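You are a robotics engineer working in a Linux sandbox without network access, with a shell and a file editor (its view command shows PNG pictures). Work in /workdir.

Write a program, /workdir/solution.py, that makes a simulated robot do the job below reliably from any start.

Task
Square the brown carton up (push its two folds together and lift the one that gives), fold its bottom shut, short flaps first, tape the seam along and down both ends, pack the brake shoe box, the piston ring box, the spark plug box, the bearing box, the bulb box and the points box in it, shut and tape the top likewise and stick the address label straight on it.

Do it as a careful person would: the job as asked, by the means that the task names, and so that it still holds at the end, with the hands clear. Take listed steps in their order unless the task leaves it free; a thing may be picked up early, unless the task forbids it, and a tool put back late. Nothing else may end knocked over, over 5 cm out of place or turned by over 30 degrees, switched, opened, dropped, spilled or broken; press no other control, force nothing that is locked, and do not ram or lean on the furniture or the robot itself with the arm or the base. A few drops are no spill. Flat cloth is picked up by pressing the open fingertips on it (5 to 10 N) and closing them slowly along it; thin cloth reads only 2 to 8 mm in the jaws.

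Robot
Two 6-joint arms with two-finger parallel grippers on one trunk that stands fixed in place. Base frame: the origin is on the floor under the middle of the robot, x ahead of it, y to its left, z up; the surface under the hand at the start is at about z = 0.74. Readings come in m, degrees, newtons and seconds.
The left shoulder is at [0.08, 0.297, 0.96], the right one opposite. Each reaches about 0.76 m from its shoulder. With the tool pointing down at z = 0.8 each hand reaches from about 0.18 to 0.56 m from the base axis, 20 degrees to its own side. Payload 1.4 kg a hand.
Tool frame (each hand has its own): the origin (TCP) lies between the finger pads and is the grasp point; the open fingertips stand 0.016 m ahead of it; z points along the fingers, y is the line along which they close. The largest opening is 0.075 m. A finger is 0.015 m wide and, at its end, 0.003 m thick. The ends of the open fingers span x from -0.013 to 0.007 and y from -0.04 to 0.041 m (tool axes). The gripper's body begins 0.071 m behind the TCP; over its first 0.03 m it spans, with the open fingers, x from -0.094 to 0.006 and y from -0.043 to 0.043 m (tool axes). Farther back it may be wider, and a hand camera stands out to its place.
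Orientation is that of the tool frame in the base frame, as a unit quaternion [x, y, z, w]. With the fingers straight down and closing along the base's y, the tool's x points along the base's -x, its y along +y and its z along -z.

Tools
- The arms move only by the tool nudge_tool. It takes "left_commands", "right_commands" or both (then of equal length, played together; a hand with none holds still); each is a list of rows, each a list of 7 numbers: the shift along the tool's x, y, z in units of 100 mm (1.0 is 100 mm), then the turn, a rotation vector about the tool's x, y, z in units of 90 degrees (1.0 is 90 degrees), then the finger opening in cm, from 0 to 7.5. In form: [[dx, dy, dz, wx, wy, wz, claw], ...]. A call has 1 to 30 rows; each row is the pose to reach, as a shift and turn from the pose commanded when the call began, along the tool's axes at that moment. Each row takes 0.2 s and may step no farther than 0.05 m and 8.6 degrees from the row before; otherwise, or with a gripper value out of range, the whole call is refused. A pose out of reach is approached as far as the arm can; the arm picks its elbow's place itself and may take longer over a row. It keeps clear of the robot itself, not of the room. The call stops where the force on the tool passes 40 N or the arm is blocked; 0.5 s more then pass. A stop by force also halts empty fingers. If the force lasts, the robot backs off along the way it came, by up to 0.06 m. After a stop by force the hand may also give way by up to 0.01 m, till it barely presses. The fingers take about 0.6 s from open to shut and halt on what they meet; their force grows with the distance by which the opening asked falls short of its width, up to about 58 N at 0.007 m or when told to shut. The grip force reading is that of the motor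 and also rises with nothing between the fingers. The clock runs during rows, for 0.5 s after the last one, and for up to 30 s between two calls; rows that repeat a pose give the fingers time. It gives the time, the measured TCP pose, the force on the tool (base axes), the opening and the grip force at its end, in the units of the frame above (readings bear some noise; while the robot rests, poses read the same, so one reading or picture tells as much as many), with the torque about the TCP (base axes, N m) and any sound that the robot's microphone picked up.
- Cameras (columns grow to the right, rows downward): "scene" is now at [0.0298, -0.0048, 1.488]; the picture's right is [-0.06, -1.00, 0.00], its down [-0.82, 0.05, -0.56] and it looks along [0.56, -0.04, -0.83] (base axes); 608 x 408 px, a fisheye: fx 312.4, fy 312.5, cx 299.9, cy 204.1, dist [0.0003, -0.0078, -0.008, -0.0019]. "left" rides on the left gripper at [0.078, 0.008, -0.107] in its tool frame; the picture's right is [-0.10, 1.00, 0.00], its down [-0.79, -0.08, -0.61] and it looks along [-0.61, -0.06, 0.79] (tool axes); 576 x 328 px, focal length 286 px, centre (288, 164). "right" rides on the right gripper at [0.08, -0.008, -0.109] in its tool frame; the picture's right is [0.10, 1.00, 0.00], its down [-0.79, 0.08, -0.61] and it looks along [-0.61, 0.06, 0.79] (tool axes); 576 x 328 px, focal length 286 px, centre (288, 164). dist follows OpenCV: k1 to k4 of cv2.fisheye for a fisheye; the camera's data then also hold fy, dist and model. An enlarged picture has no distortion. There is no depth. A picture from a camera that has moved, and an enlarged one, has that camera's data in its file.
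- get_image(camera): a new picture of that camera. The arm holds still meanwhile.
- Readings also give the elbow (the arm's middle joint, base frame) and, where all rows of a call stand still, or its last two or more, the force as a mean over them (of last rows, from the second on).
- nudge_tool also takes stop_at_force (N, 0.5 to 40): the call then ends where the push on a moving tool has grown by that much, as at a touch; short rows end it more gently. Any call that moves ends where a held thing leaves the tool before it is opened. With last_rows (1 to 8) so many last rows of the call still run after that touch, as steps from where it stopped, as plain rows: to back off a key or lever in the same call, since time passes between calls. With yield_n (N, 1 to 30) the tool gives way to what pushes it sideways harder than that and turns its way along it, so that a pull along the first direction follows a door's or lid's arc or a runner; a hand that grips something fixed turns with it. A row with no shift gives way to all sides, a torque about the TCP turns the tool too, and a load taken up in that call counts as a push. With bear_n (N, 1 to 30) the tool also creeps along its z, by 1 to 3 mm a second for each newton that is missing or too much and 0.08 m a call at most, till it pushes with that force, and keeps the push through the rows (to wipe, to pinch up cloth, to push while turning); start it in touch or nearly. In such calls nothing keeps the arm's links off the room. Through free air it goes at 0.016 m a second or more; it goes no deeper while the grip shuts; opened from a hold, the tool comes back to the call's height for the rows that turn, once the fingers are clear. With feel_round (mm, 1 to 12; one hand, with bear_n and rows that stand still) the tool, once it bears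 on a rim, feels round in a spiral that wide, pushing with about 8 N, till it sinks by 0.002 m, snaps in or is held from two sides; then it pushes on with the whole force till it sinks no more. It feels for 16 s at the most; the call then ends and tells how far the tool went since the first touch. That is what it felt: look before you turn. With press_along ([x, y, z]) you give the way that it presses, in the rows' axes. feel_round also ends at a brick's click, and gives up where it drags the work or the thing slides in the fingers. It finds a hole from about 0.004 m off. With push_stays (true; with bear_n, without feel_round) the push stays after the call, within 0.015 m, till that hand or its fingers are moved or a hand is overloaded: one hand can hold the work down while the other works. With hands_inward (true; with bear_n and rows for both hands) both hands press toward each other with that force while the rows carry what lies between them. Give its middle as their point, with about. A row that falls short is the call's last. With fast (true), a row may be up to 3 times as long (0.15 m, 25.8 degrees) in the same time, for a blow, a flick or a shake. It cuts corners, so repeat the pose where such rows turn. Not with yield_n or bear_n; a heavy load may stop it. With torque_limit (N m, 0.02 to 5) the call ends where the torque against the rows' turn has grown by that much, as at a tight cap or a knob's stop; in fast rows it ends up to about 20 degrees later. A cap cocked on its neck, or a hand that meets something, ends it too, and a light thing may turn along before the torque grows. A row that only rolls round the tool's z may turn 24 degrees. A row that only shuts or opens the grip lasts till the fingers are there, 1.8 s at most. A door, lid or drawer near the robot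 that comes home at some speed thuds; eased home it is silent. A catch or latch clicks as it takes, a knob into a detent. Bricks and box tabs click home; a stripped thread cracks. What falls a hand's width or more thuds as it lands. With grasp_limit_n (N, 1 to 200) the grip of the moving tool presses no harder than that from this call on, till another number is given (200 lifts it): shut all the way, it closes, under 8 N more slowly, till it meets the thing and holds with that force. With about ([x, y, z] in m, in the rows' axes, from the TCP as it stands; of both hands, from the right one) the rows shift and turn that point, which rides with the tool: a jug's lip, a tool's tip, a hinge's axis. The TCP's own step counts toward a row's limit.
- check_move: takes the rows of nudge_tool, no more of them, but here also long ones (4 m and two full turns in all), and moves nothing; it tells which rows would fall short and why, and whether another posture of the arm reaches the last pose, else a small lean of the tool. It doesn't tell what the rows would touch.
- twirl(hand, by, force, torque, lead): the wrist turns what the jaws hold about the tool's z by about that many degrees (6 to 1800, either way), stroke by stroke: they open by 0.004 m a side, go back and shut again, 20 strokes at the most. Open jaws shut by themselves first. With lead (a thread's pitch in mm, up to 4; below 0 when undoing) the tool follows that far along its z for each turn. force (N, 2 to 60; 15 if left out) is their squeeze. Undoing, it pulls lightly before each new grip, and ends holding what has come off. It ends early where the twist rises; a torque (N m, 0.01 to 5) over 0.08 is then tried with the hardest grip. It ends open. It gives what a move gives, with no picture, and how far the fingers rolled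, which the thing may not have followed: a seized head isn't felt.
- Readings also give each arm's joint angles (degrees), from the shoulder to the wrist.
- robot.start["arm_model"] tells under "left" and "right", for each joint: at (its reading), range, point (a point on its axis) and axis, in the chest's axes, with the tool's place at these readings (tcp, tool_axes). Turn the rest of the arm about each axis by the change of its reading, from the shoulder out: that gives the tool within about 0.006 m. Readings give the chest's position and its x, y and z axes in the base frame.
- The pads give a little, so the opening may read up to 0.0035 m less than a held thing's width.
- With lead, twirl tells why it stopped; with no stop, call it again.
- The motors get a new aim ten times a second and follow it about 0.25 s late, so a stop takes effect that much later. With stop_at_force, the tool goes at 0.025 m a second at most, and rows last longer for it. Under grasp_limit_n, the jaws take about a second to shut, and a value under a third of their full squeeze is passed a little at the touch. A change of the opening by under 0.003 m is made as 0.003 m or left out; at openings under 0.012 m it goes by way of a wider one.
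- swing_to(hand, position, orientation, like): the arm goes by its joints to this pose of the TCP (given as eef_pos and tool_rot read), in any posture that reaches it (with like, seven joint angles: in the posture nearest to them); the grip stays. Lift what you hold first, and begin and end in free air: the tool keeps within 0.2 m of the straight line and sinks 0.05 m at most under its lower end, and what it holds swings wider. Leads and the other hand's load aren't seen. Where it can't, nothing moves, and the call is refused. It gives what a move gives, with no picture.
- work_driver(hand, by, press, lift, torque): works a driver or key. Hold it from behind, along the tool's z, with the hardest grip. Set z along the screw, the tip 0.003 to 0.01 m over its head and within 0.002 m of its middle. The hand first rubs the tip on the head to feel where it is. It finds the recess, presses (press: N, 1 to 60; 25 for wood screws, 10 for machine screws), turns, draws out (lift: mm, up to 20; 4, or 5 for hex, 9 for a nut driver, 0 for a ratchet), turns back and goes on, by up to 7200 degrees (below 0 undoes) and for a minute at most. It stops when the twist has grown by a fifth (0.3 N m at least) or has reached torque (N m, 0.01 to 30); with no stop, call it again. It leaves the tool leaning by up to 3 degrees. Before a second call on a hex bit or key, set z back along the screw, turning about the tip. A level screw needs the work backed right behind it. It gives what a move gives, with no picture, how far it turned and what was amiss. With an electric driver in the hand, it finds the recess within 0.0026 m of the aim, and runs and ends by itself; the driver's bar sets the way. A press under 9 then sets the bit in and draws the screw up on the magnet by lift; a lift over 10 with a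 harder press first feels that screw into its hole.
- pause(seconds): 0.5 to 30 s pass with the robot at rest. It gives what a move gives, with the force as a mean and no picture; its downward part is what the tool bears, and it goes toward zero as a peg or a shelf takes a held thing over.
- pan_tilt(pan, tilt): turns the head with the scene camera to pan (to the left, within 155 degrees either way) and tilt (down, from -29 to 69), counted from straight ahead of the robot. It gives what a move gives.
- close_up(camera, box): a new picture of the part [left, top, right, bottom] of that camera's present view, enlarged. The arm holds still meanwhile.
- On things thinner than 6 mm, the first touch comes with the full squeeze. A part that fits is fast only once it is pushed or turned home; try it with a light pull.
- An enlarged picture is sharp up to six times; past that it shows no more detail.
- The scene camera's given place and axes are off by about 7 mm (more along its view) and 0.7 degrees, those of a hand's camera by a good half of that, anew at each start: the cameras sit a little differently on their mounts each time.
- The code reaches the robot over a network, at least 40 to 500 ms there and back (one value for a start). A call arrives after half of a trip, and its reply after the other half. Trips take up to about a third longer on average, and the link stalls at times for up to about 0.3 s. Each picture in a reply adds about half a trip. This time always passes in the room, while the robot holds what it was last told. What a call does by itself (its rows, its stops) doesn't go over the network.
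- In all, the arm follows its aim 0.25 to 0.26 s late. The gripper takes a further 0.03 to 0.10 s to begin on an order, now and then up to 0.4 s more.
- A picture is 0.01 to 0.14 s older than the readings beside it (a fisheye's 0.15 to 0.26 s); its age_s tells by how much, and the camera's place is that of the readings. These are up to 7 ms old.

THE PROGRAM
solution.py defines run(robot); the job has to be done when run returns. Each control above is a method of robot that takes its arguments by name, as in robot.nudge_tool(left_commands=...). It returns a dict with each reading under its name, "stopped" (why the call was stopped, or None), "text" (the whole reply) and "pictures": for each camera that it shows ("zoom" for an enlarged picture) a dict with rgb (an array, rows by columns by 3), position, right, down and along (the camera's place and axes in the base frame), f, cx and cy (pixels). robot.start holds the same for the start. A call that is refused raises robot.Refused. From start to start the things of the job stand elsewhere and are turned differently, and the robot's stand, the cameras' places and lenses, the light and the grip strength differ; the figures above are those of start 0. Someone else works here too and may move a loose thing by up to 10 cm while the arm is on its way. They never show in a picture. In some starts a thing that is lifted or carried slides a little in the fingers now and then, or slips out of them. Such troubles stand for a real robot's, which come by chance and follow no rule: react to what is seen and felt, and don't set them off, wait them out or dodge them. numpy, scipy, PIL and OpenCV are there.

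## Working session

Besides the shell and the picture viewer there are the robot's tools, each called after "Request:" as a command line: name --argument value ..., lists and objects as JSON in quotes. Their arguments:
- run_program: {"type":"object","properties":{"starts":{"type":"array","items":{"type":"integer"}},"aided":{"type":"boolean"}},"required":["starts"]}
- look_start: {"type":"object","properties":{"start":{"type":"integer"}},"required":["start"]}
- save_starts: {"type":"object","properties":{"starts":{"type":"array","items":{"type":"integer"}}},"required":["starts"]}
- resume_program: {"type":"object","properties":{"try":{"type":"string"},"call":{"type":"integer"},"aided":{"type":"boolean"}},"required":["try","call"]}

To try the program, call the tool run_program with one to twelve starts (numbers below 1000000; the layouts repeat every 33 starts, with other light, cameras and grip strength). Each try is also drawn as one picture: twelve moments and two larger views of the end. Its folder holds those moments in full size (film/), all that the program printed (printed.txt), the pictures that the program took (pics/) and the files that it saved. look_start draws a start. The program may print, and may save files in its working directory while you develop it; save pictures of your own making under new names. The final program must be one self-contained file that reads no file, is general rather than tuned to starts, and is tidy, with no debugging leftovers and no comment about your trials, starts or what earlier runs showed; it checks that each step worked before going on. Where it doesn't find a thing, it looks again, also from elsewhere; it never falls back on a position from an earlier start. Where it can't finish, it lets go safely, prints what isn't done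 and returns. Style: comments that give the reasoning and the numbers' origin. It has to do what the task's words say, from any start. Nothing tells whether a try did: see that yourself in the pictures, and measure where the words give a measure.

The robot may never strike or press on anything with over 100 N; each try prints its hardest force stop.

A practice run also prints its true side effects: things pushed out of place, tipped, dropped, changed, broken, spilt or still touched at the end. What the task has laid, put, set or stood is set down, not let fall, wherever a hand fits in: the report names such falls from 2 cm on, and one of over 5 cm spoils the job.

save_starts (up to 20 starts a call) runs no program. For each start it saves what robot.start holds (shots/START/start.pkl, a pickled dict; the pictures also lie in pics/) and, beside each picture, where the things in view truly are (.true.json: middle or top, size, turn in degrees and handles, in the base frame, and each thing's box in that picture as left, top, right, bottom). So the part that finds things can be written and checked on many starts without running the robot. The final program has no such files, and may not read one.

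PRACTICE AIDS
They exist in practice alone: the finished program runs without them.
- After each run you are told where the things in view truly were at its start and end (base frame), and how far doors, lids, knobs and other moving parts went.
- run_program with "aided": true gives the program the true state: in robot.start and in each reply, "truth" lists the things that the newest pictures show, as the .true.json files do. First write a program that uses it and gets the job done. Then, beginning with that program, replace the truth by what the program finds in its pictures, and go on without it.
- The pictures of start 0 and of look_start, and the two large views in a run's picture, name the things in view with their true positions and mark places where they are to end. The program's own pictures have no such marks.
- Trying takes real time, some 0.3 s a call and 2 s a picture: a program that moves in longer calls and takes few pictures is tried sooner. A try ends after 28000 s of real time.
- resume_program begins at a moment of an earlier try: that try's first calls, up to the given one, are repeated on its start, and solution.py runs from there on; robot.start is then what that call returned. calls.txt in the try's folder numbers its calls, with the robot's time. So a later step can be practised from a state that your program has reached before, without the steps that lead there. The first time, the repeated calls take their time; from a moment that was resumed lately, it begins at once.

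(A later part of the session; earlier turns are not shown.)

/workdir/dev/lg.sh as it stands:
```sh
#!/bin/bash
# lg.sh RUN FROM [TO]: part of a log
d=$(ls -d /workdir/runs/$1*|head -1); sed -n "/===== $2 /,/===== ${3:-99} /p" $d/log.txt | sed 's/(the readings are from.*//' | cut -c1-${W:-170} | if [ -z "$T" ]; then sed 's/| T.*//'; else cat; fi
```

```bash
cd /workdir/dev; W=150 ./lg.sh 061 2 | head -90
```

```text
229  253.0 ===== 2 squaring the carton real 3
230  253.0 carton Tube [0.338 0.076 6.75  2.5  ] T[0.344 0.078 0.742] y7 t0 
230  253.0 > drag_flat
232  259.1      l [0.333 0.115 0.799] e[-1  0  0] r1 o0.0 r [ 0.361 -0.113  0.801] e[1 0 2] r1 o0.0 
233  260.1      l [0.333 0.115 0.799] e[-1  0  0] r1 o0.0 r [ 0.361 -0.113  0.8  ] e[1 0 1] r1 o0.0 
234  260.1 carton Tube [0.338 0.076 6.75  2.5  ] T[0.344 0.078 0.742] y7 t0 
235  264.7      l [0.415 0.156 0.75 ] e[-20  -8   1] r4 F4 o0.0 r [ 0.406 -0.077  0.753] e[-29 -11   4] r5 F4 o0.0 
236  267.1      l [0.44  0.167 0.798] e[  5   4 -11] r1 o0.0 r [ 0.439 -0.057  0.796] e[  4   9 -13] r1 o0.0 
238  271.5 carton Tube [ 0.429  0.123 -0.75   1.5  ] T[0.432 0.124 0.742] y-1 t0 
240  277.3      l [0.43  0.248 0.787] e[0 2 0] r1 o0.0 r [ 0.426 -0.152  0.791] e[ 1 -2  1] r1 o0.0 
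241  278.3      l [0.429 0.247 0.786] e[-1  1 -1] r1 o0.0 r [ 0.426 -0.15   0.79 ] e[1 0 0] r1 o0.0 
242  278.3 carton Tube [ 0.429  0.123 -0.75   1.5  ] T[0.432 0.124 0.742] y-1 t0 
243  280.0      l [0.431 0.247 0.741] e[1 0 4] r1 o0.0 r [ 0.426 -0.149  0.741] e[1 1 1] r1 o0.0 
244  281.6      l [0.432 0.246 0.741] e[ 2  0 16] r1 o0.0 r [ 0.426 -0.149  0.74 ] e[ 1  1 12] r1 o0.0 
245  284.0      l [0.432 0.245 0.741] e[2 6 4] r1 o0.0 r [ 0.425 -0.146  0.747] e[-1  2 -1] r1 o0.0 
246  285.0      r [ 0.424 -0.147  0.746] e[-1  1 -1] r1 o0.0 
247  286.0      r [ 0.424 -0.147  0.746] e[-1  1 -1] r1 o0.0 
248  287.0      r [ 0.423 -0.148  0.747] e[-2  0 -1] r1 o0.0 
249  287.9      r [ 0.425 -0.148  0.747] e[0 0 0] r1 o0.0 
250  289.5      l [0.433 0.243 0.741] e[3 8 4] r1 o0.0 r [ 0.425 -0.13   0.748] e[ 0 -2  0] r0 o0.0 
251  290.9      l [0.433 0.241 0.742] e[3 7 5] r1 F4 o0.0 r [ 0.425 -0.129  0.748] e[-1  3  0] r0 F4 o0.0 
252  292.5      l [0.433 0.236 0.742] e[2 2 5] r1 F13 o0.0 r [ 0.426 -0.13   0.749] e[0 4 1] r1 F13 o0.0 
253  295.9      l [0.432 0.233 0.742] e[ 2 -2  5] r1 F9 o0.0 r [ 0.42  -0.127  0.795] e[ -6  -8 -17] r3 F9 o0.0 
254  298.1      l [0.432 0.234 0.741] e[2 0 4] r1 o0.0 r [ 0.426 -0.139  0.751] e[ 0 -1  3] r0 o0.0 
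255  300.3      l [0.432 0.236 0.741] e[ 2 -4  4] r1 o0.0 r [ 0.428 -0.145  0.754] e[3 3 4] r1 o0.0 
256  301.3      r [ 0.425 -0.147  0.75 ] e[0 1 1] r1 o0.0 
257  302.3      r [ 0.425 -0.148  0.75 ] e[0 0 0] r1 o0.0 
258  303.9      l [0.433 0.234 0.741] e[3 0 4] r1 o0.0 r [ 0.422 -0.139  0.746] e[ -4 -11  -4] r1 o0.0 
259  305.2      l [0.432 0.233 0.742] e[ 2 -1  5] r1 F4 o0.0 r [ 0.422 -0.137  0.746] e[-4 -6 -3] r1 F4 o0.0 
260  306.8      l [0.432 0.231 0.743] e[ 2 -3  6] r1 F13 o0.0 r [ 0.421 -0.135  0.747] e[-4 -1 -2] r0 F13 o0.0 
261  310.2      l [0.431 0.23  0.742] e[ 1 -4  5] r0 F9 o0.0 r [ 0.418 -0.129  0.797] e[ -7  -9 -17] r3 F9 o0.0 
263  318.2      l [0.428 0.229 0.743] e[-2 -5 -1] r1 F2 o0.0 r [0.424 0.075 0.866] e[-4 -1  0] r1 F2 o0.0 
265  327.6      l [0.426 0.261 0.742] e[ -4 -13   5] r2 o0.0 r [ 0.422 -0.111  0.897] e[-3  0 -9] r1 o0.0 
267  332.4 carton Tube [ 0.449  0.132 -0.75  14.   ] T[0.453 0.133 0.742] y-1 t0 
267  332.4 PRINT the carton is not square; trying again
268  333.4      l [0.475 0.414 1.152] e[ 1 -1  0] r0 o0.0 r [ 0.497 -0.301  1.133] e[0 0 0] r0 o0.0 
270  335.4 ===== 2 squaring the carton real 118
271  335.4 carton Tube [ 0.45   0.133 -0.75  13.5  ] T[0.453 0.133 0.742] y-1 t0 
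273  341.2      l [0.452 0.258 0.789] e[1 2 2] r1 o0.0 r [ 0.446 -0.136  0.828] e[ 0 -1  1] r1 o0.0 
274  342.2      l [0.453 0.257 0.788] e[1 1 1] r1 o0.0 r [ 0.445 -0.136  0.828] e[-1  0  0] r1 o0.0 
275  342.2 carton Tube [ 0.45   0.133 -0.5   13.   ] T[0.453 0.133 0.742] y-1 t0 
276  344.0      l [0.452 0.256 0.741] e[1 0 4] r1 o0.0 r [ 0.448 -0.135  0.78 ] e[2 1 3] r1 o0.0 
278  352.2      l [0.453 0.246 0.743] e[ 2  1 -1] r2 F2 o0.0 r [0.445 0.089 0.864] e[-4  2 -2] r1 F2 o0.0 
280  361.6      l [0.45  0.272 0.741] e[ -1 -12   4] r1 o0.0 r [ 0.44  -0.098  0.892] e[ -6   3 -14] r1 o0.0 
282  366.4 carton Tube [ 0.449  0.131 -0.75  70.   ] T[0.454 0.133 0.742] y-1 t0 
284  371.4      r [0.449 0.009 0.931] e[2 0 3] r1 o0.0 
285  372.4      r [0.447 0.008 0.925] e[-1 -1 -3] r1 o0.0 
286  373.4      r [0.446 0.008 0.925] e[-1 -1 -3] r1 o0.0 
287  374.3      r [0.447 0.009 0.929] e[0 0 1] r1 o0.0 
288  374.3 carton Tube [ 0.449  0.135 -1.5   68.   ] T[0.454 0.133 0.742] y-1 t0 rw=69
290  382.3      r [0.446 0.153 0.856] e[ -3 -12   3] r7 F7 o0.0 
292  392.3      r [0.445 0.068 0.934] e[-3  3 -3] r2 o0.0 
294  396.5 carton Tube [ 0.44   0.101 -1.5   92.   ] T[0.446 0.103 0.742] y-1 t0 rw=92
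294  396.5 ===== 3 test real 194
295  396.5 carton Tube [ 0.44   0.101 -1.5   92.   ] T[0.446 0.103 0.742] y-1 t0 rw=92
297  402.3      l [0.42  0.249 0.817] e[0 2 0] r1 o0.0 r [ 0.412 -0.045  0.818] e[1 0 1] r1 o0.0 
298  403.3      l [0.419 0.249 0.816] e[ 0  1 -1] r1 o0.0 r [ 0.411 -0.044  0.818] e[0 1 1] r1 o0.0 
299  403.3 carton Tube [ 0.441  0.101 -1.5   92.   ] T[0.446 0.103 0.742] y-1 t0 rw=92
300  403.3      T[0.446 0.103 0.742] y-1 t0 rw=92 left wall=91.7 right wall=91.7 back wall=88.3
301  405.6      l [0.42  0.217 0.812] e[ 2  3 -5] r1 o0.0 r [ 0.408 -0.018  0.81 ] e[-5 -7 -7] r1 o0.0 
302  405.6     0 T[0.446 0.103 0.742] y-1 t0 rw=87 left wall=86.8 right wall=86.8 back wall=93.2
303  406.9      l [0.42  0.217 0.813] e[ 2  3 -4] r1 F1 o0.0 r [ 0.408 -0.017  0.81 ] e[-4 -6 -7] r2 F1 o0.0 
304  406.9     1 T[0.446 0.103 0.742] y-1 t0 rw=87 left wall=86.7 right wall=86.7 back wall=93.3
305  408.2      l [0.42  0.217 0.813] e[ 2  3 -4] r1 F2 o0.0 r [ 0.408 -0.017  0.809] e[-4 -6 -8] r2 F2 o0.0 
306  408.2     2 T[0.446 0.104 0.742] y-2 t0 rw=86 left wall=85.6 right wall=85.6 back wall=94.4
307  409.5      l [0.42  0.216 0.813] e[ 2  2 -4] r1 F3 o0.0 r [ 0.408 -0.017  0.809] e[-4 -6 -8] r2 F3 o0.0 
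308  409.5     3 T[0.447 0.108 0.742] y-2 t0 rw=81 left wall=81.3 right wall=81.3 back wall=98.7
309  410.9      l [0.419 0.215 0.814] e[ 1  1 -3] r1 F4 o0.0 r [ 0.407 -0.017  0.809] e[-5 -6 -8] r2 F4 o0.0 
310  410.9     4 T[0.447 0.113 0.742] y-2 t0 rw=77 right wall=76.9 left wall=76.9 back wall=103.1
311  412.2      l [0.418 0.21  0.815] e[ 0 -4 -2] r1 F5 o0.0 r [ 0.407 -0.016  0.808] e[-6 -5 -9] r1 F5 o0.0 
312  412.2     5 T[0.448 0.125 0.744] y-2 t1 rw=64 right wall=64.4 left wall=64.4 back wall=115.6
313  413.5      l [0.418 0.21  0.815] e[-1 -4 -2] r0 F6 o0.0 r [ 0.407 -0.016  0.808] e[-6 -5 -9] r1 F6 o0.0 
314  413.5     6 T[0.448 0.125 0.744] y-2 t1 rw=64 right wall=64.4 left wall=64.4 back wall=115.6
315  414.8      l [0.417 0.21  0.815] e[-1 -4 -2] r0 F8 o0.0 r [ 0.406 -0.015  0.809] e[-6 -4 -8] r1 F8 o0.0 
316  414.8     8 T[0.447 0.125 0.744] y-2 t1 rw=64 right wall=64.4 left wall=64.4 back wall=115.6
317  417.3      l [0.416 0.238 0.815] e[-3 -5 -2] r1 o0.0 r [ 0.408 -0.037  0.808] e[-4  3 -9] r1 o0.0 
318  417.3     free T[0.446 0.126 0.742] y-3 t0 rw=67 right wall=67.1 left wall=67.1 back wall=112.9
318  417.3 PRINT Done.
318  417.3 END real 234
```

```bash
cd /workdir; ls; wc -l src/*; cat src/a_base.py src/b_arm.py
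```

```text
dev
old
pics
runs
shots
solution.py
src
start0
v
   131 src/a_base.py
   374 src/b_arm.py
   124 src/c_view.py
   171 src/d_things.py
   270 src/e_eyes.py
   259 src/f_bench.py
   303 src/g_boxes.py
   335 src/h_carton.py
   158 src/i_tape.py
    77 src/j_label.py
    30 src/k_run.py
  2232 total
"""Set up a flat carton, tape its bottom, pack six boxes, tape its top and label it.

The head camera finds every thing by fitting a model of it to an enlarged picture. Every step is
looked at afterwards and done again if it did not take. The arms are soft, so a force is applied
by aiming past the contact by what the joints give under that force.
Units: metres, degrees, newtons. Positions are in the base frame unless a comment says otherwise.
"""
from dataclasses import dataclass, field, replace
from functools import lru_cache
from itertools import product

import cv2
import numpy as np
from scipy.optimize import least_squares
from scipy.spatial.distance import cdist
from scipy.spatial.transform import Rotation

# --------------------------------------------------------------------------------------- geometry

X, Y, Z = np.eye(3)
FLAT = np.array([1.0, 1.0, 0.0])  # multiplying by this drops the height
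DOWN = np.diag([-1.0, 1.0, -1.0])  # tool pointing down, jaws closing along y, camera at the back
TABLE = 0.74


class Trouble(Exception):
    """A step went wrong in a way that calls for a new look and another attempt."""


def vec(*parts):
    return np.array(parts, float)


def norm(v):
    return np.linalg.norm(v, axis=-1)


def unit(v):
    return v / np.linalg.norm(v, axis=-1, keepdims=True)


def lerp(a, b, t):
    return np.asarray(a, float) * (1 - t) + np.asarray(b, float) * t


def cos(deg):
    return np.cos(np.radians(deg))


def sin(deg):
    return np.sin(np.radians(deg))


def heading(deg):
    return vec(cos(deg), sin(deg), 0)


def bearing(v):
    return np.degrees(np.arctan2(v[..., 1], v[..., 0]))


def wrap(deg, period=360):
    return (deg + period / 2) % period - period / 2


def rot(axis, deg):
    """Rotation matrix about an axis; an array of angles gives a stack of them."""
    x, y, z = unit(axis)
    k = np.array([[0, -z, y], [z, 0, -x], [-y, x, 0]])
    a = np.radians(np.asarray(deg, float))[..., None, None]
    return np.eye(3) + np.sin(a) * k + (1 - np.cos(a)) * (k @ k)


def turn_between(a, b):
    """Rotation vector in degrees, in the axes of a, that turns a into b."""
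    return Rotation.from_matrix(a.T @ b).as_rotvec(degrees=True)


def turned(rotvec):
    return Rotation.from_rotvec(rotvec, degrees=True).as_matrix()


def frame(z, y):
    """Axes with the given z, and y as near to the given one as it can be."""
    z = unit(z)
    x = unit(np.cross(y, z))
    return np.column_stack([x, np.cross(z, x), z])


def tilted(towards, tilt, roll):
    """Tool axes: tilted from straight down towards a bearing, then rolled about the fingers."""
    return rot(Z, towards) @ rot(Y, -tilt) @ DOWN @ rot(Z, roll)


@dataclass
class Block:
    """A cuboid. Spheres, here and below, are arrays whose last axis is x, y, z, radius."""

    centre: np.ndarray
    axes: np.ndarray
    half: np.ndarray

    def gap(self, spheres):
        d = np.abs((spheres[..., :3] - self.centre) @ self.axes) - self.half
        return norm(np.maximum(d, 0)) + np.minimum(d.max(-1), 0) - spheres[..., 3]

    def corners(self):
        return self.centre + grid(*[(-1, 1)] * 3).T * self.half @ self.axes.T

    def blocks(self):
        return [self]

    def parts(self):
        return [self.corners()]

    def points(self, counts=(5, 3, 2)):
        """A lattice of points that fills it, as spheres without a radius."""
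        lattice = grid(*(np.linspace(-1, 1, n) for n in counts)).T
        return np.c_[self.centre + lattice * self.half @ self.axes.T, np.zeros(len(lattice))]


def placed(spheres, origin, axes):
    """Spheres given in a frame, in the frame around it."""
    return np.c_[origin + spheres[:, :3] @ axes.T, spheres[:, 3]]


def grid(*values):
    """All combinations of the given values: one array for each argument."""
    return np.array(list(product(*values)), float).T


# ------------------------------------------------------------------------------------------- arms

# Joint ranges and link lengths are those of robot.start["arm_model"], less 2 degrees at each stop.
# The elbow (third joint) is straight at 13.8 degrees; bent to 24, it costs only 2 mm of reach.
JOINT_LOW = vec(-146, -86, 24, -86, 4, -116)
JOINT_HIGH = vec(171, 116, 173, 86, 176, 116)
UPPER_ARM, FOREARM, FOREARM_KINK, WRIST_LINK = 0.264, 0.25224, 13.761, 0.074
TIP_AHEAD = 0.016  # the fingertips stand this far ahead of the TCP
TIP_TO_WRIST = vec(-0.044, 0, -0.1823)  # in tool axes
STIFFNESS = vec(80, 80, 80, 10, 10, 10)  # N m per radian: how the joints give under a steady push
WIDE = 0.075  # largest opening
TOOL_DOWN = vec(0, 25, 105, 50, 90, 0)  # a posture in the middle of the work


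def slack(q):
    """Degrees left to the nearest joint stop; negative if a posture can't be taken."""
    return np.minimum(q - JOINT_LOW, JOINT_HIGH - q).min(-1)


@lru_cache
def hand_spheres(opening, camera_side):
    """The gripper in tool axes about the fingertips: wedge fingers, body, wrist, camera stalk."""
    spheres = []
    for z, back, thick in ((0, -0.006, 0.003), (-0.012, -0.015, 0.004), (-0.024, -0.025, 0.006),
                           (-0.036, -0.035, 0.01), (-0.049, -0.048, 0.014), (-0.061, -0.07, 0.019),
                           (-0.072, -0.094, 0.023)):
        spheres += [(x, side * (opening / 2 + thick), z, 0)
                    for x in np.linspace(back, 0.006, 3) for side in (-1, 1)]
    for x, side in product((-0.094, -0.044, 0.006), (-1, 0, 1)):
        spheres += [(x, side * max(0.043, opening / 2 + 0.026), -0.082, 0),
                    (x, side * 0.043, -0.111, 0)]
    spheres += [(-0.044, 0, z, 0.03) for z in (-0.096, -0.126, -0.151)]
    spheres += [(0.086, 0.008 * camera_side, -0.138, 0.0135),
                (0.05, 0, -0.14, 0.007), (0.02, 0, -0.14, 0.007)]
    return np.array(spheres)


@dataclass
class Goal:
    """Where the fingertips are wanted, the opening (None keeps it), and the force to exert."""

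    tip: np.ndarray
    axes: np.ndarray
    jaws: float = None
    push: np.ndarray = field(default_factory=lambda: np.zeros(3))

    def moved(self, by, **changes):
        return replace(self, tip=self.tip + by, **changes)


@dataclass
class Load:
    """What a hand holds, in tool axes about the fingertips."""

    name: str
    thing: object
    source: object = None  # the thing as it lay before, in the base frame
    width: float = 0.0  # between the jaws
    weight: float = 0.0
    contact: np.ndarray = field(default_factory=lambda: np.zeros(3))  # where a push acts


class Arm:
    """Kinematics and state of one arm. Poses are those of the point between the fingertips."""

    def __init__(self, name):
        self.name = name
        self.side = 1 if name == "left" else -1
        self.base = vec(0.06, 0.3 * self.side, 0.96)
        self.flange = np.array([[1, 0, 0], [0, 0, -self.side], [0, self.side, 0]], float)
        self.trim = np.zeros(3)  # added to every aim, against friction and sag
        self.offsets, self.shift = np.zeros(6), np.zeros(3)  # true minus read: joints, base
        self.load = None
        self.tip = self.axes = self.joints = self.opening = None  # readings
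        self.aim = self.sent = None  # the goal last asked for, and the pose sent for it

    def calibrate(self, offsets, shift):
        """Take joint offsets into account. The readings are nearly right with the tool pointing
        down, so the base is shifted to make up for the offsets there, and then by shift more."""
        self.offsets, self.shift = offsets, np.zeros(3)
        self.shift = shift + self.chain(TOOL_DOWN, raw=True)[0] - self.chain(TOOL_DOWN)[0]

    def read(self, reply):
        axes = Rotation.from_quat(reply[self.name + "_tool_rot"]).as_matrix()
        tip = reply[self.name + "_eef_pos"] + axes[:, 2] * TIP_AHEAD
        self.joints = self.inverse(tip + self.shift, axes) + self.offsets
        self.tip, self.axes = self.chain(self.joints)[:2]
        self.opening = reply[self.name + "_opening"]

    def resync(self):
        """After a stop of either arm the robot takes the measured pose for the commanded one."""
        jaws = self.aim.jaws if self.aim else self.opening
        self.aim = Goal(self.tip, self.axes, jaws)
        self.sent = Goal(*self.chain(self.joints, raw=True)[:2], jaws)
        self.trim = np.zeros(3)

    def with_jaws(self, goal):
        return replace(goal, jaws=self.aim.jaws) if goal.jaws is None else goal

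    def chain(self, q, raw=False):
        """For joint readings (one set or a stack): tip, tool axes, joint points and joint axes.
        With raw, as the robot itself reckons them."""
        base = self.base if raw else self.base + self.shift
        q = np.moveaxis(q if raw else q + self.offsets, -1, 0)
        swivel = rot(Z, -self.side * q[0])
        up, across = swivel[..., 2], swivel[..., 1]
        upper, fore, link = (swivel @ rot(Y, a) for a in
                             (q[1], q[1] + q[2] - FOREARM_KINK, q[1] + q[2] + q[3]))
        shoulder = base + 0.02 * swivel[..., 0]
        elbow = shoulder + UPPER_ARM * upper[..., 2]
        cuff = elbow + FOREARM * fore[..., 2]
        wrist = cuff + WRIST_LINK * link[..., 2]
        axes = link @ rot(X, -self.side * q[4]) @ self.flange @ rot(Z, -self.side * q[5])
        points = [base + 0 * wrist, shoulder, elbow, cuff, wrist, wrist]
        hinges = [-self.side * up, across, across, across, -self.side * link[..., 0],
                  -self.side * axes[..., 2]]
        return wrist - axes @ TIP_TO_WRIST, axes, np.stack(points, -2), np.stack(hinges, -2)

    def inverse(self, tip, axes):
        """Joint readings for a pose or a stack. Out of reach, the elbow comes out below its range."""
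        reach = tip + axes @ TIP_TO_WRIST - self.base - self.shift
        swivel = bearing(reach)
        local = rot(Z, -swivel) @ axes
        pitch = np.degrees(np.arctan2(local[..., 0, 2], local[..., 2, 2]))
        out = norm(reach[..., :2]) - 0.02 - WRIST_LINK * sin(pitch)
        up = reach[..., 2] - WRIST_LINK * cos(pitch)
        bend = (out**2 + up**2 - UPPER_ARM**2 - FOREARM**2) / (2 * UPPER_ARM * FOREARM)
        elbow = np.degrees(np.arccos(np.clip(bend, -1, 1)))
        lift = np.degrees(np.arctan2(out, up)
                          - np.arctan2(FOREARM * sin(elbow), UPPER_ARM + FOREARM * cos(elbow)))
        elbow = elbow + FOREARM_KINK - 170 * np.maximum(0, bend - 1)
        wrist = np.degrees(np.arccos(np.clip(-self.side * local[..., 1, 2], -1, 1)))
        roll = bearing((rot(Y, -pitch) @ local)[..., 0, :])
        return np.stack([-self.side * swivel, lift, elbow, wrap(pitch - lift - elbow), wrist,
                         self.side * roll], -1) - self.offsets

    def solve(self, tip, axes):
        """Joint angles within range. If need be the tool leans, so that the tip stays on target."""
        q = self.inverse(tip, axes)
        start = np.clip(q, JOINT_LOW, JOINT_HIGH)
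        if np.array_equal(q, start):
            return q

        def miss(joints):
            there, held, _, _ = self.chain(joints)
            return np.r_[(there - tip) * 1e4, turn_between(axes, held)]  # 1 mm counts as 10 degrees

        return least_squares(miss, start, bounds=(JOINT_LOW - 1e-6, JOINT_HIGH + 1e-6), xtol=1e-4).x

    def command(self, goal):
        """The pose to send, so that the soft joints end up at the goal and exert its push."""
        q = self.solve(goal.tip + self.trim, goal.axes)
        tip, axes, points, hinges = self.chain(q)
        forces = [(tip, goal.push)]
        if self.load:
            forces = [(tip + axes @ self.load.contact, goal.push),
                      (tip + axes @ self.load.thing.centre, Z * self.load.weight)]
        torque = sum((hinges * np.cross(at - points, force)).sum(1) for at, force in forces)
        q = np.clip(q + np.degrees(torque / STIFFNESS), JOINT_LOW, JOINT_HIGH)
        return Goal(*self.chain(q, raw=True)[:2], goal.jaws)

    def spheres(self, q, opening=None):
        """The hand, its load and then, as the last 13, the links, for one or more postures."""
        tip, axes, points, hinges = self.chain(q)
        hand = hand_spheres(self.aim.jaws if opening is None else opening, self.side)
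        if self.load:
            hand = np.vstack([hand, self.load.thing.points()])
        _, shoulder, elbow, cuff, wrist, _ = np.moveaxis(points, -2, 0)
        links = [wrist, wrist + hinges[..., 4, :] * self.side * 0.05, cuff]
        links += [lerp(a, b, t) for a, b in ((cuff, elbow), (elbow, shoulder))
                  for t in (0.2, 0.4, 0.6, 0.8, 1)]
        centres = np.concatenate([tip[..., None, :] + hand[:, :3] @ np.swapaxes(axes, -1, -2),
                                  np.stack(links, -2)], -2)
        radii = np.r_[hand[:, 3], 0.035, 0.035, [0.046] * 6, [0.05] * 5]
        return np.concatenate([centres, centres[..., :1] * 0 + radii[:, None]], -1)

    def contact(self, pose=None):
        """The working point (the fingertips, or that of a held tool) in a pose or as read."""
        pose = pose or self
        return pose.tip + pose.axes @ self.load.contact if self.load else pose.tip

    def holding(self, place):
        """The goal that brings what is held to a place."""
        axes = place.axes @ self.load.thing.axes.T
        return Goal(place.centre - axes @ self.load.thing.centre, axes, 0)

    def holds(self):
        """The pads give, so the opening reads up to 3.5 mm less than the width."""
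        return -0.007 < self.opening - self.load.width < 0.004

    def correct(self, along=np.eye(3), gain=0.7):
        """Trim away the present position error along those directions in which nothing touches."""
        error = self.contact(self.aim) - self.contact()
        for direction in along:
            self.trim = self.trim + gain * direction * np.clip(error @ direction, -0.012, 0.012)
        self.trim = np.clip(self.trim, -0.02, 0.02)
        return max(abs(error @ direction) for direction in along)


class Rig:
    """Both arms: straight moves in contact, and planned moves through free air."""

    def __init__(self, robot):
        self.robot = robot
        self.left, self.right = self.arms = Arm("left"), Arm("right")
        self.heard = []
        self.adrift = False
        self.random = np.random.default_rng(0)
        self.read(robot.start)
        for arm in self.arms:
            arm.resync()

    def read(self, reply):
        if "left_eef_pos" in reply:
            for arm in self.arms:
                arm.read(reply)
        for line in reply["text"].splitlines():
            if line.startswith("heard:"):
                self.heard += line[6:].replace(",", " ").split()
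        return reply

    def pause(self, seconds):
        self.read(self.robot.pause(seconds=seconds))

    def anchor(self, arm):
        """Rows are relative, and a stop leaves their origin some mm in doubt. This move is not."""
        pose = arm.sent
        self.read(self.robot.swing_to(
            hand=arm.name, position=(pose.tip - TIP_AHEAD * pose.axes[:, 2]).tolist(),
            orientation=Rotation.from_matrix(pose.axes).as_quat().tolist()))

    def send(self, poses, **options):
        """Play lists of poses {arm: [Goal]} together, split into the rows and calls allowed."""
        rows = {arm: [arm.sent] for arm in poses}
        for k in range(len(next(iter(poses.values())))):
            legs = {arm: (rows[arm][-1], poses[arm][k]) for arm in poses}
            count = max(steps(*leg, 0.035, 7.5) for leg in legs.values())
            for arm, leg in legs.items():
                rows[arm] += [blend(*leg, (i + 1) / count) for i in range(count)]
        for first in range(1, len(next(iter(rows.values()))), 30):
            commands = {arm.name + "_commands": [row(arm.sent, p) for p in path[first:first + 30]]
                        for arm, path in rows.items()}
            reply = self.read(self.robot.nudge_tool(**commands, **options))
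            for arm, path in rows.items():
                arm.sent = path[first:first + 30][-1]
            if reply["stopped"] or "out of reach" in reply["text"]:
                for arm in self.arms:
                    arm.resync()
                self.adrift = True
                raise Trouble(reply["stopped"] or "a pose was out of reach")

    def move(self, paths, step=0.02, turn=6, hold=0, **options):
        """Straight lines through {arm: goal or list of goals}; step and turn are per 0.2 s row."""
        paths = {arm: path if isinstance(path, list) else [path] for arm, path in paths.items()}
        poses = {arm: [] for arm in paths}
        for goals in zip(*paths.values()):
            goals = [arm.with_jaws(goal) for arm, goal in zip(paths, goals)]
            count = max(steps(arm.aim, goal, step, turn) for arm, goal in zip(paths, goals))
            for arm, goal in zip(paths, goals):
                poses[arm] += [arm.command(blend(arm.aim, goal, (i + 1) / count))
                               for i in range(count)]
                arm.aim = goal
        self.send({arm: path + path[-1:] * hold for arm, path in poses.items()}, **options)

    def settle(self, *arms, within=0.0015):
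        """Trim the arms onto their aims; they have to be in free air."""
        for _ in range(4):
            if max(arm.correct() for arm in arms) < within:
                break
            self.move({arm: arm.aim for arm in arms}, hold=1)

    def grip(self, arm, opening, force=200):
        self.move({arm: replace(arm.aim, jaws=opening)}, hold=4, grasp_limit_n=force)

    def other(self, arm):
        return self.right if arm is self.left else self.left

    def clearance(self, arm, q, things, opening=None):
        """Least distance of the arm to the table, the things, the other arm and its own stand."""
        body = arm.spheres(q, opening)
        hand = body[..., :-13, :]
        gaps = [body[..., 2] - body[..., 3] - TABLE] + [thing.gap(body) for thing in things]
        gaps.append(norm(hand[..., :2]) - hand[..., 3] - 0.09)  # the head's mast
        gaps.append(norm(hand[..., :2] - arm.base[:2]) - hand[..., 3] - 0.075)  # own shoulder
        gaps.append(apart(body, self.other(arm).spheres(self.other(arm).joints)[::2]))
        return np.min([gap.min(-1) for gap in gaps], 0)

    def route(self, arm, start, end, things, opening):
        """Postures from start to end that keep 2 cm off everything, or less near the two ends."""
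        ends = np.array([start, end])
        tips, gaps = arm.chain(ends)[0], self.clearance(arm, ends, things, opening)

        def free(a, b):
            q = np.linspace(a, b, int(abs(b - a).max() / 2.5) + 2)
            needed = (gaps - 0.003 + 0.2 * cdist(arm.chain(q)[0], tips)).min(1)
            return (self.clearance(arm, q, things, opening) >= np.minimum(needed, 0.02)).all()

        if free(start, end):
            return [start, end]
        # Grow a random tree from either end, each node kept as the path that leads to it.
        trees = [[[start]], [[end]]]
        for k in range(2000):
            own, other = trees[k % 2], trees[1 - k % 2]
            path = own[self.random.integers(len(own))]
            q = np.clip(path[-1] + self.random.normal(0, 1, 6) * vec(9, 9, 9, 12, 12, 15),
                        JOINT_LOW, JOINT_HIGH)
            if not free(path[-1], q):
                continue
            own.append(path + [q])
            nearest = min(other, key=lambda p: norm(p[-1] - q))
            if free(q, nearest[-1]):
                path = (own[-1] + nearest[::-1])[::-1 if k % 2 else 1]
                short, i = [start], 0
                while i < len(path) - 1:
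                    i = next(j for j in range(len(path) - 1, i, -1)
                             if j == i + 1 or free(path[i], path[j]))
                    short.append(path[i])
                return short
        raise Trouble(f"no free way for the {arm.name} arm")

    def way(self, arm, goal, things):
        """One posture a row on the way to a goal, no part of the hand faster than 0.14 m/s."""
        start, end = arm.solve(arm.aim.tip, arm.aim.axes), arm.solve(goal.tip, goal.axes)
        route = self.route(arm, start, end, things, max(goal.jaws, arm.aim.jaws))
        postures = []
        for a, b in zip(route, route[1:]):
            swept = norm(np.diff(arm.spheres(np.linspace(a, b, 5))[..., :3], axis=0)).sum(0).max()
            count = int(max(swept / 0.028, abs(b - a).max() / 7)) + 1
            postures += list(np.linspace(a, b, count + 1)[1:])
        return postures

    def travel(self, goals, things):
        """Go to {arm: goal} through free air; both at once unless they would come near each other."""
        goals = {arm: arm.with_jaws(goal) for arm, goal in goals.items()}
        ways = {arm: self.way(arm, goal, things) for arm, goal in goals.items()}
        count = max(map(len, ways.values())) + 1
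        ways = {arm: way + way[-1:] * (count - len(way)) for arm, way in ways.items()}
        if len(ways) == 2:
            bodies = zip(*(arm.spheres(np.array(way)) for arm, way in ways.items()))
            if min(apart(a, b).min() for a, b in bodies) < 0.02:
                for arm, goal in goals.items():
                    self.travel({arm: goal}, things)
                return
        for arm, goal in goals.items():
            arm.aim, arm.trim = goal, np.zeros(3)
        self.send({arm: [arm.command(Goal(*arm.chain(q)[:2], arm.aim.jaws)) for q in way]
                   for arm, way in ways.items()})


def apart(spheres, others):
    """Distances between two arms, less 0.012 for the parts that the spheres leave out."""
    distances = cdist(spheres[..., :3].reshape(-1, 3), others[:, :3]) - others[:, 3]
    return distances.min(1).reshape(spheres.shape[:-1]) - spheres[..., 3] - 0.012


def steps(a, b, step, turn):
    """How many rows it takes from one goal to the next; a force builds up by 3 N a row."""
    return int(max(norm(b.tip - a.tip) / step, norm(turn_between(a.axes, b.axes)) / turn,
                   norm(b.push - a.push) / 3) - 1e-6) + 1


def blend(a, b, t):
    return Goal(lerp(a.tip, b.tip, t), a.axes @ turned(turn_between(a.axes, b.axes) * t), b.jaws,
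                lerp(a.push, b.push, t))


def row(origin, pose):
    """A pose as a row of nudge_tool: the TCP's shift in 0.1 m, the turn in 90 degrees, cm."""
    shift = pose.tip - origin.tip - (pose.axes[:, 2] - origin.axes[:, 2]) * TIP_AHEAD
    return [*(shift @ origin.axes * 10).tolist(),
            *(turn_between(origin.axes, pose.axes) / 90).tolist(),
            float(np.clip(pose.jaws, 0, WIDE) * 100)]
```

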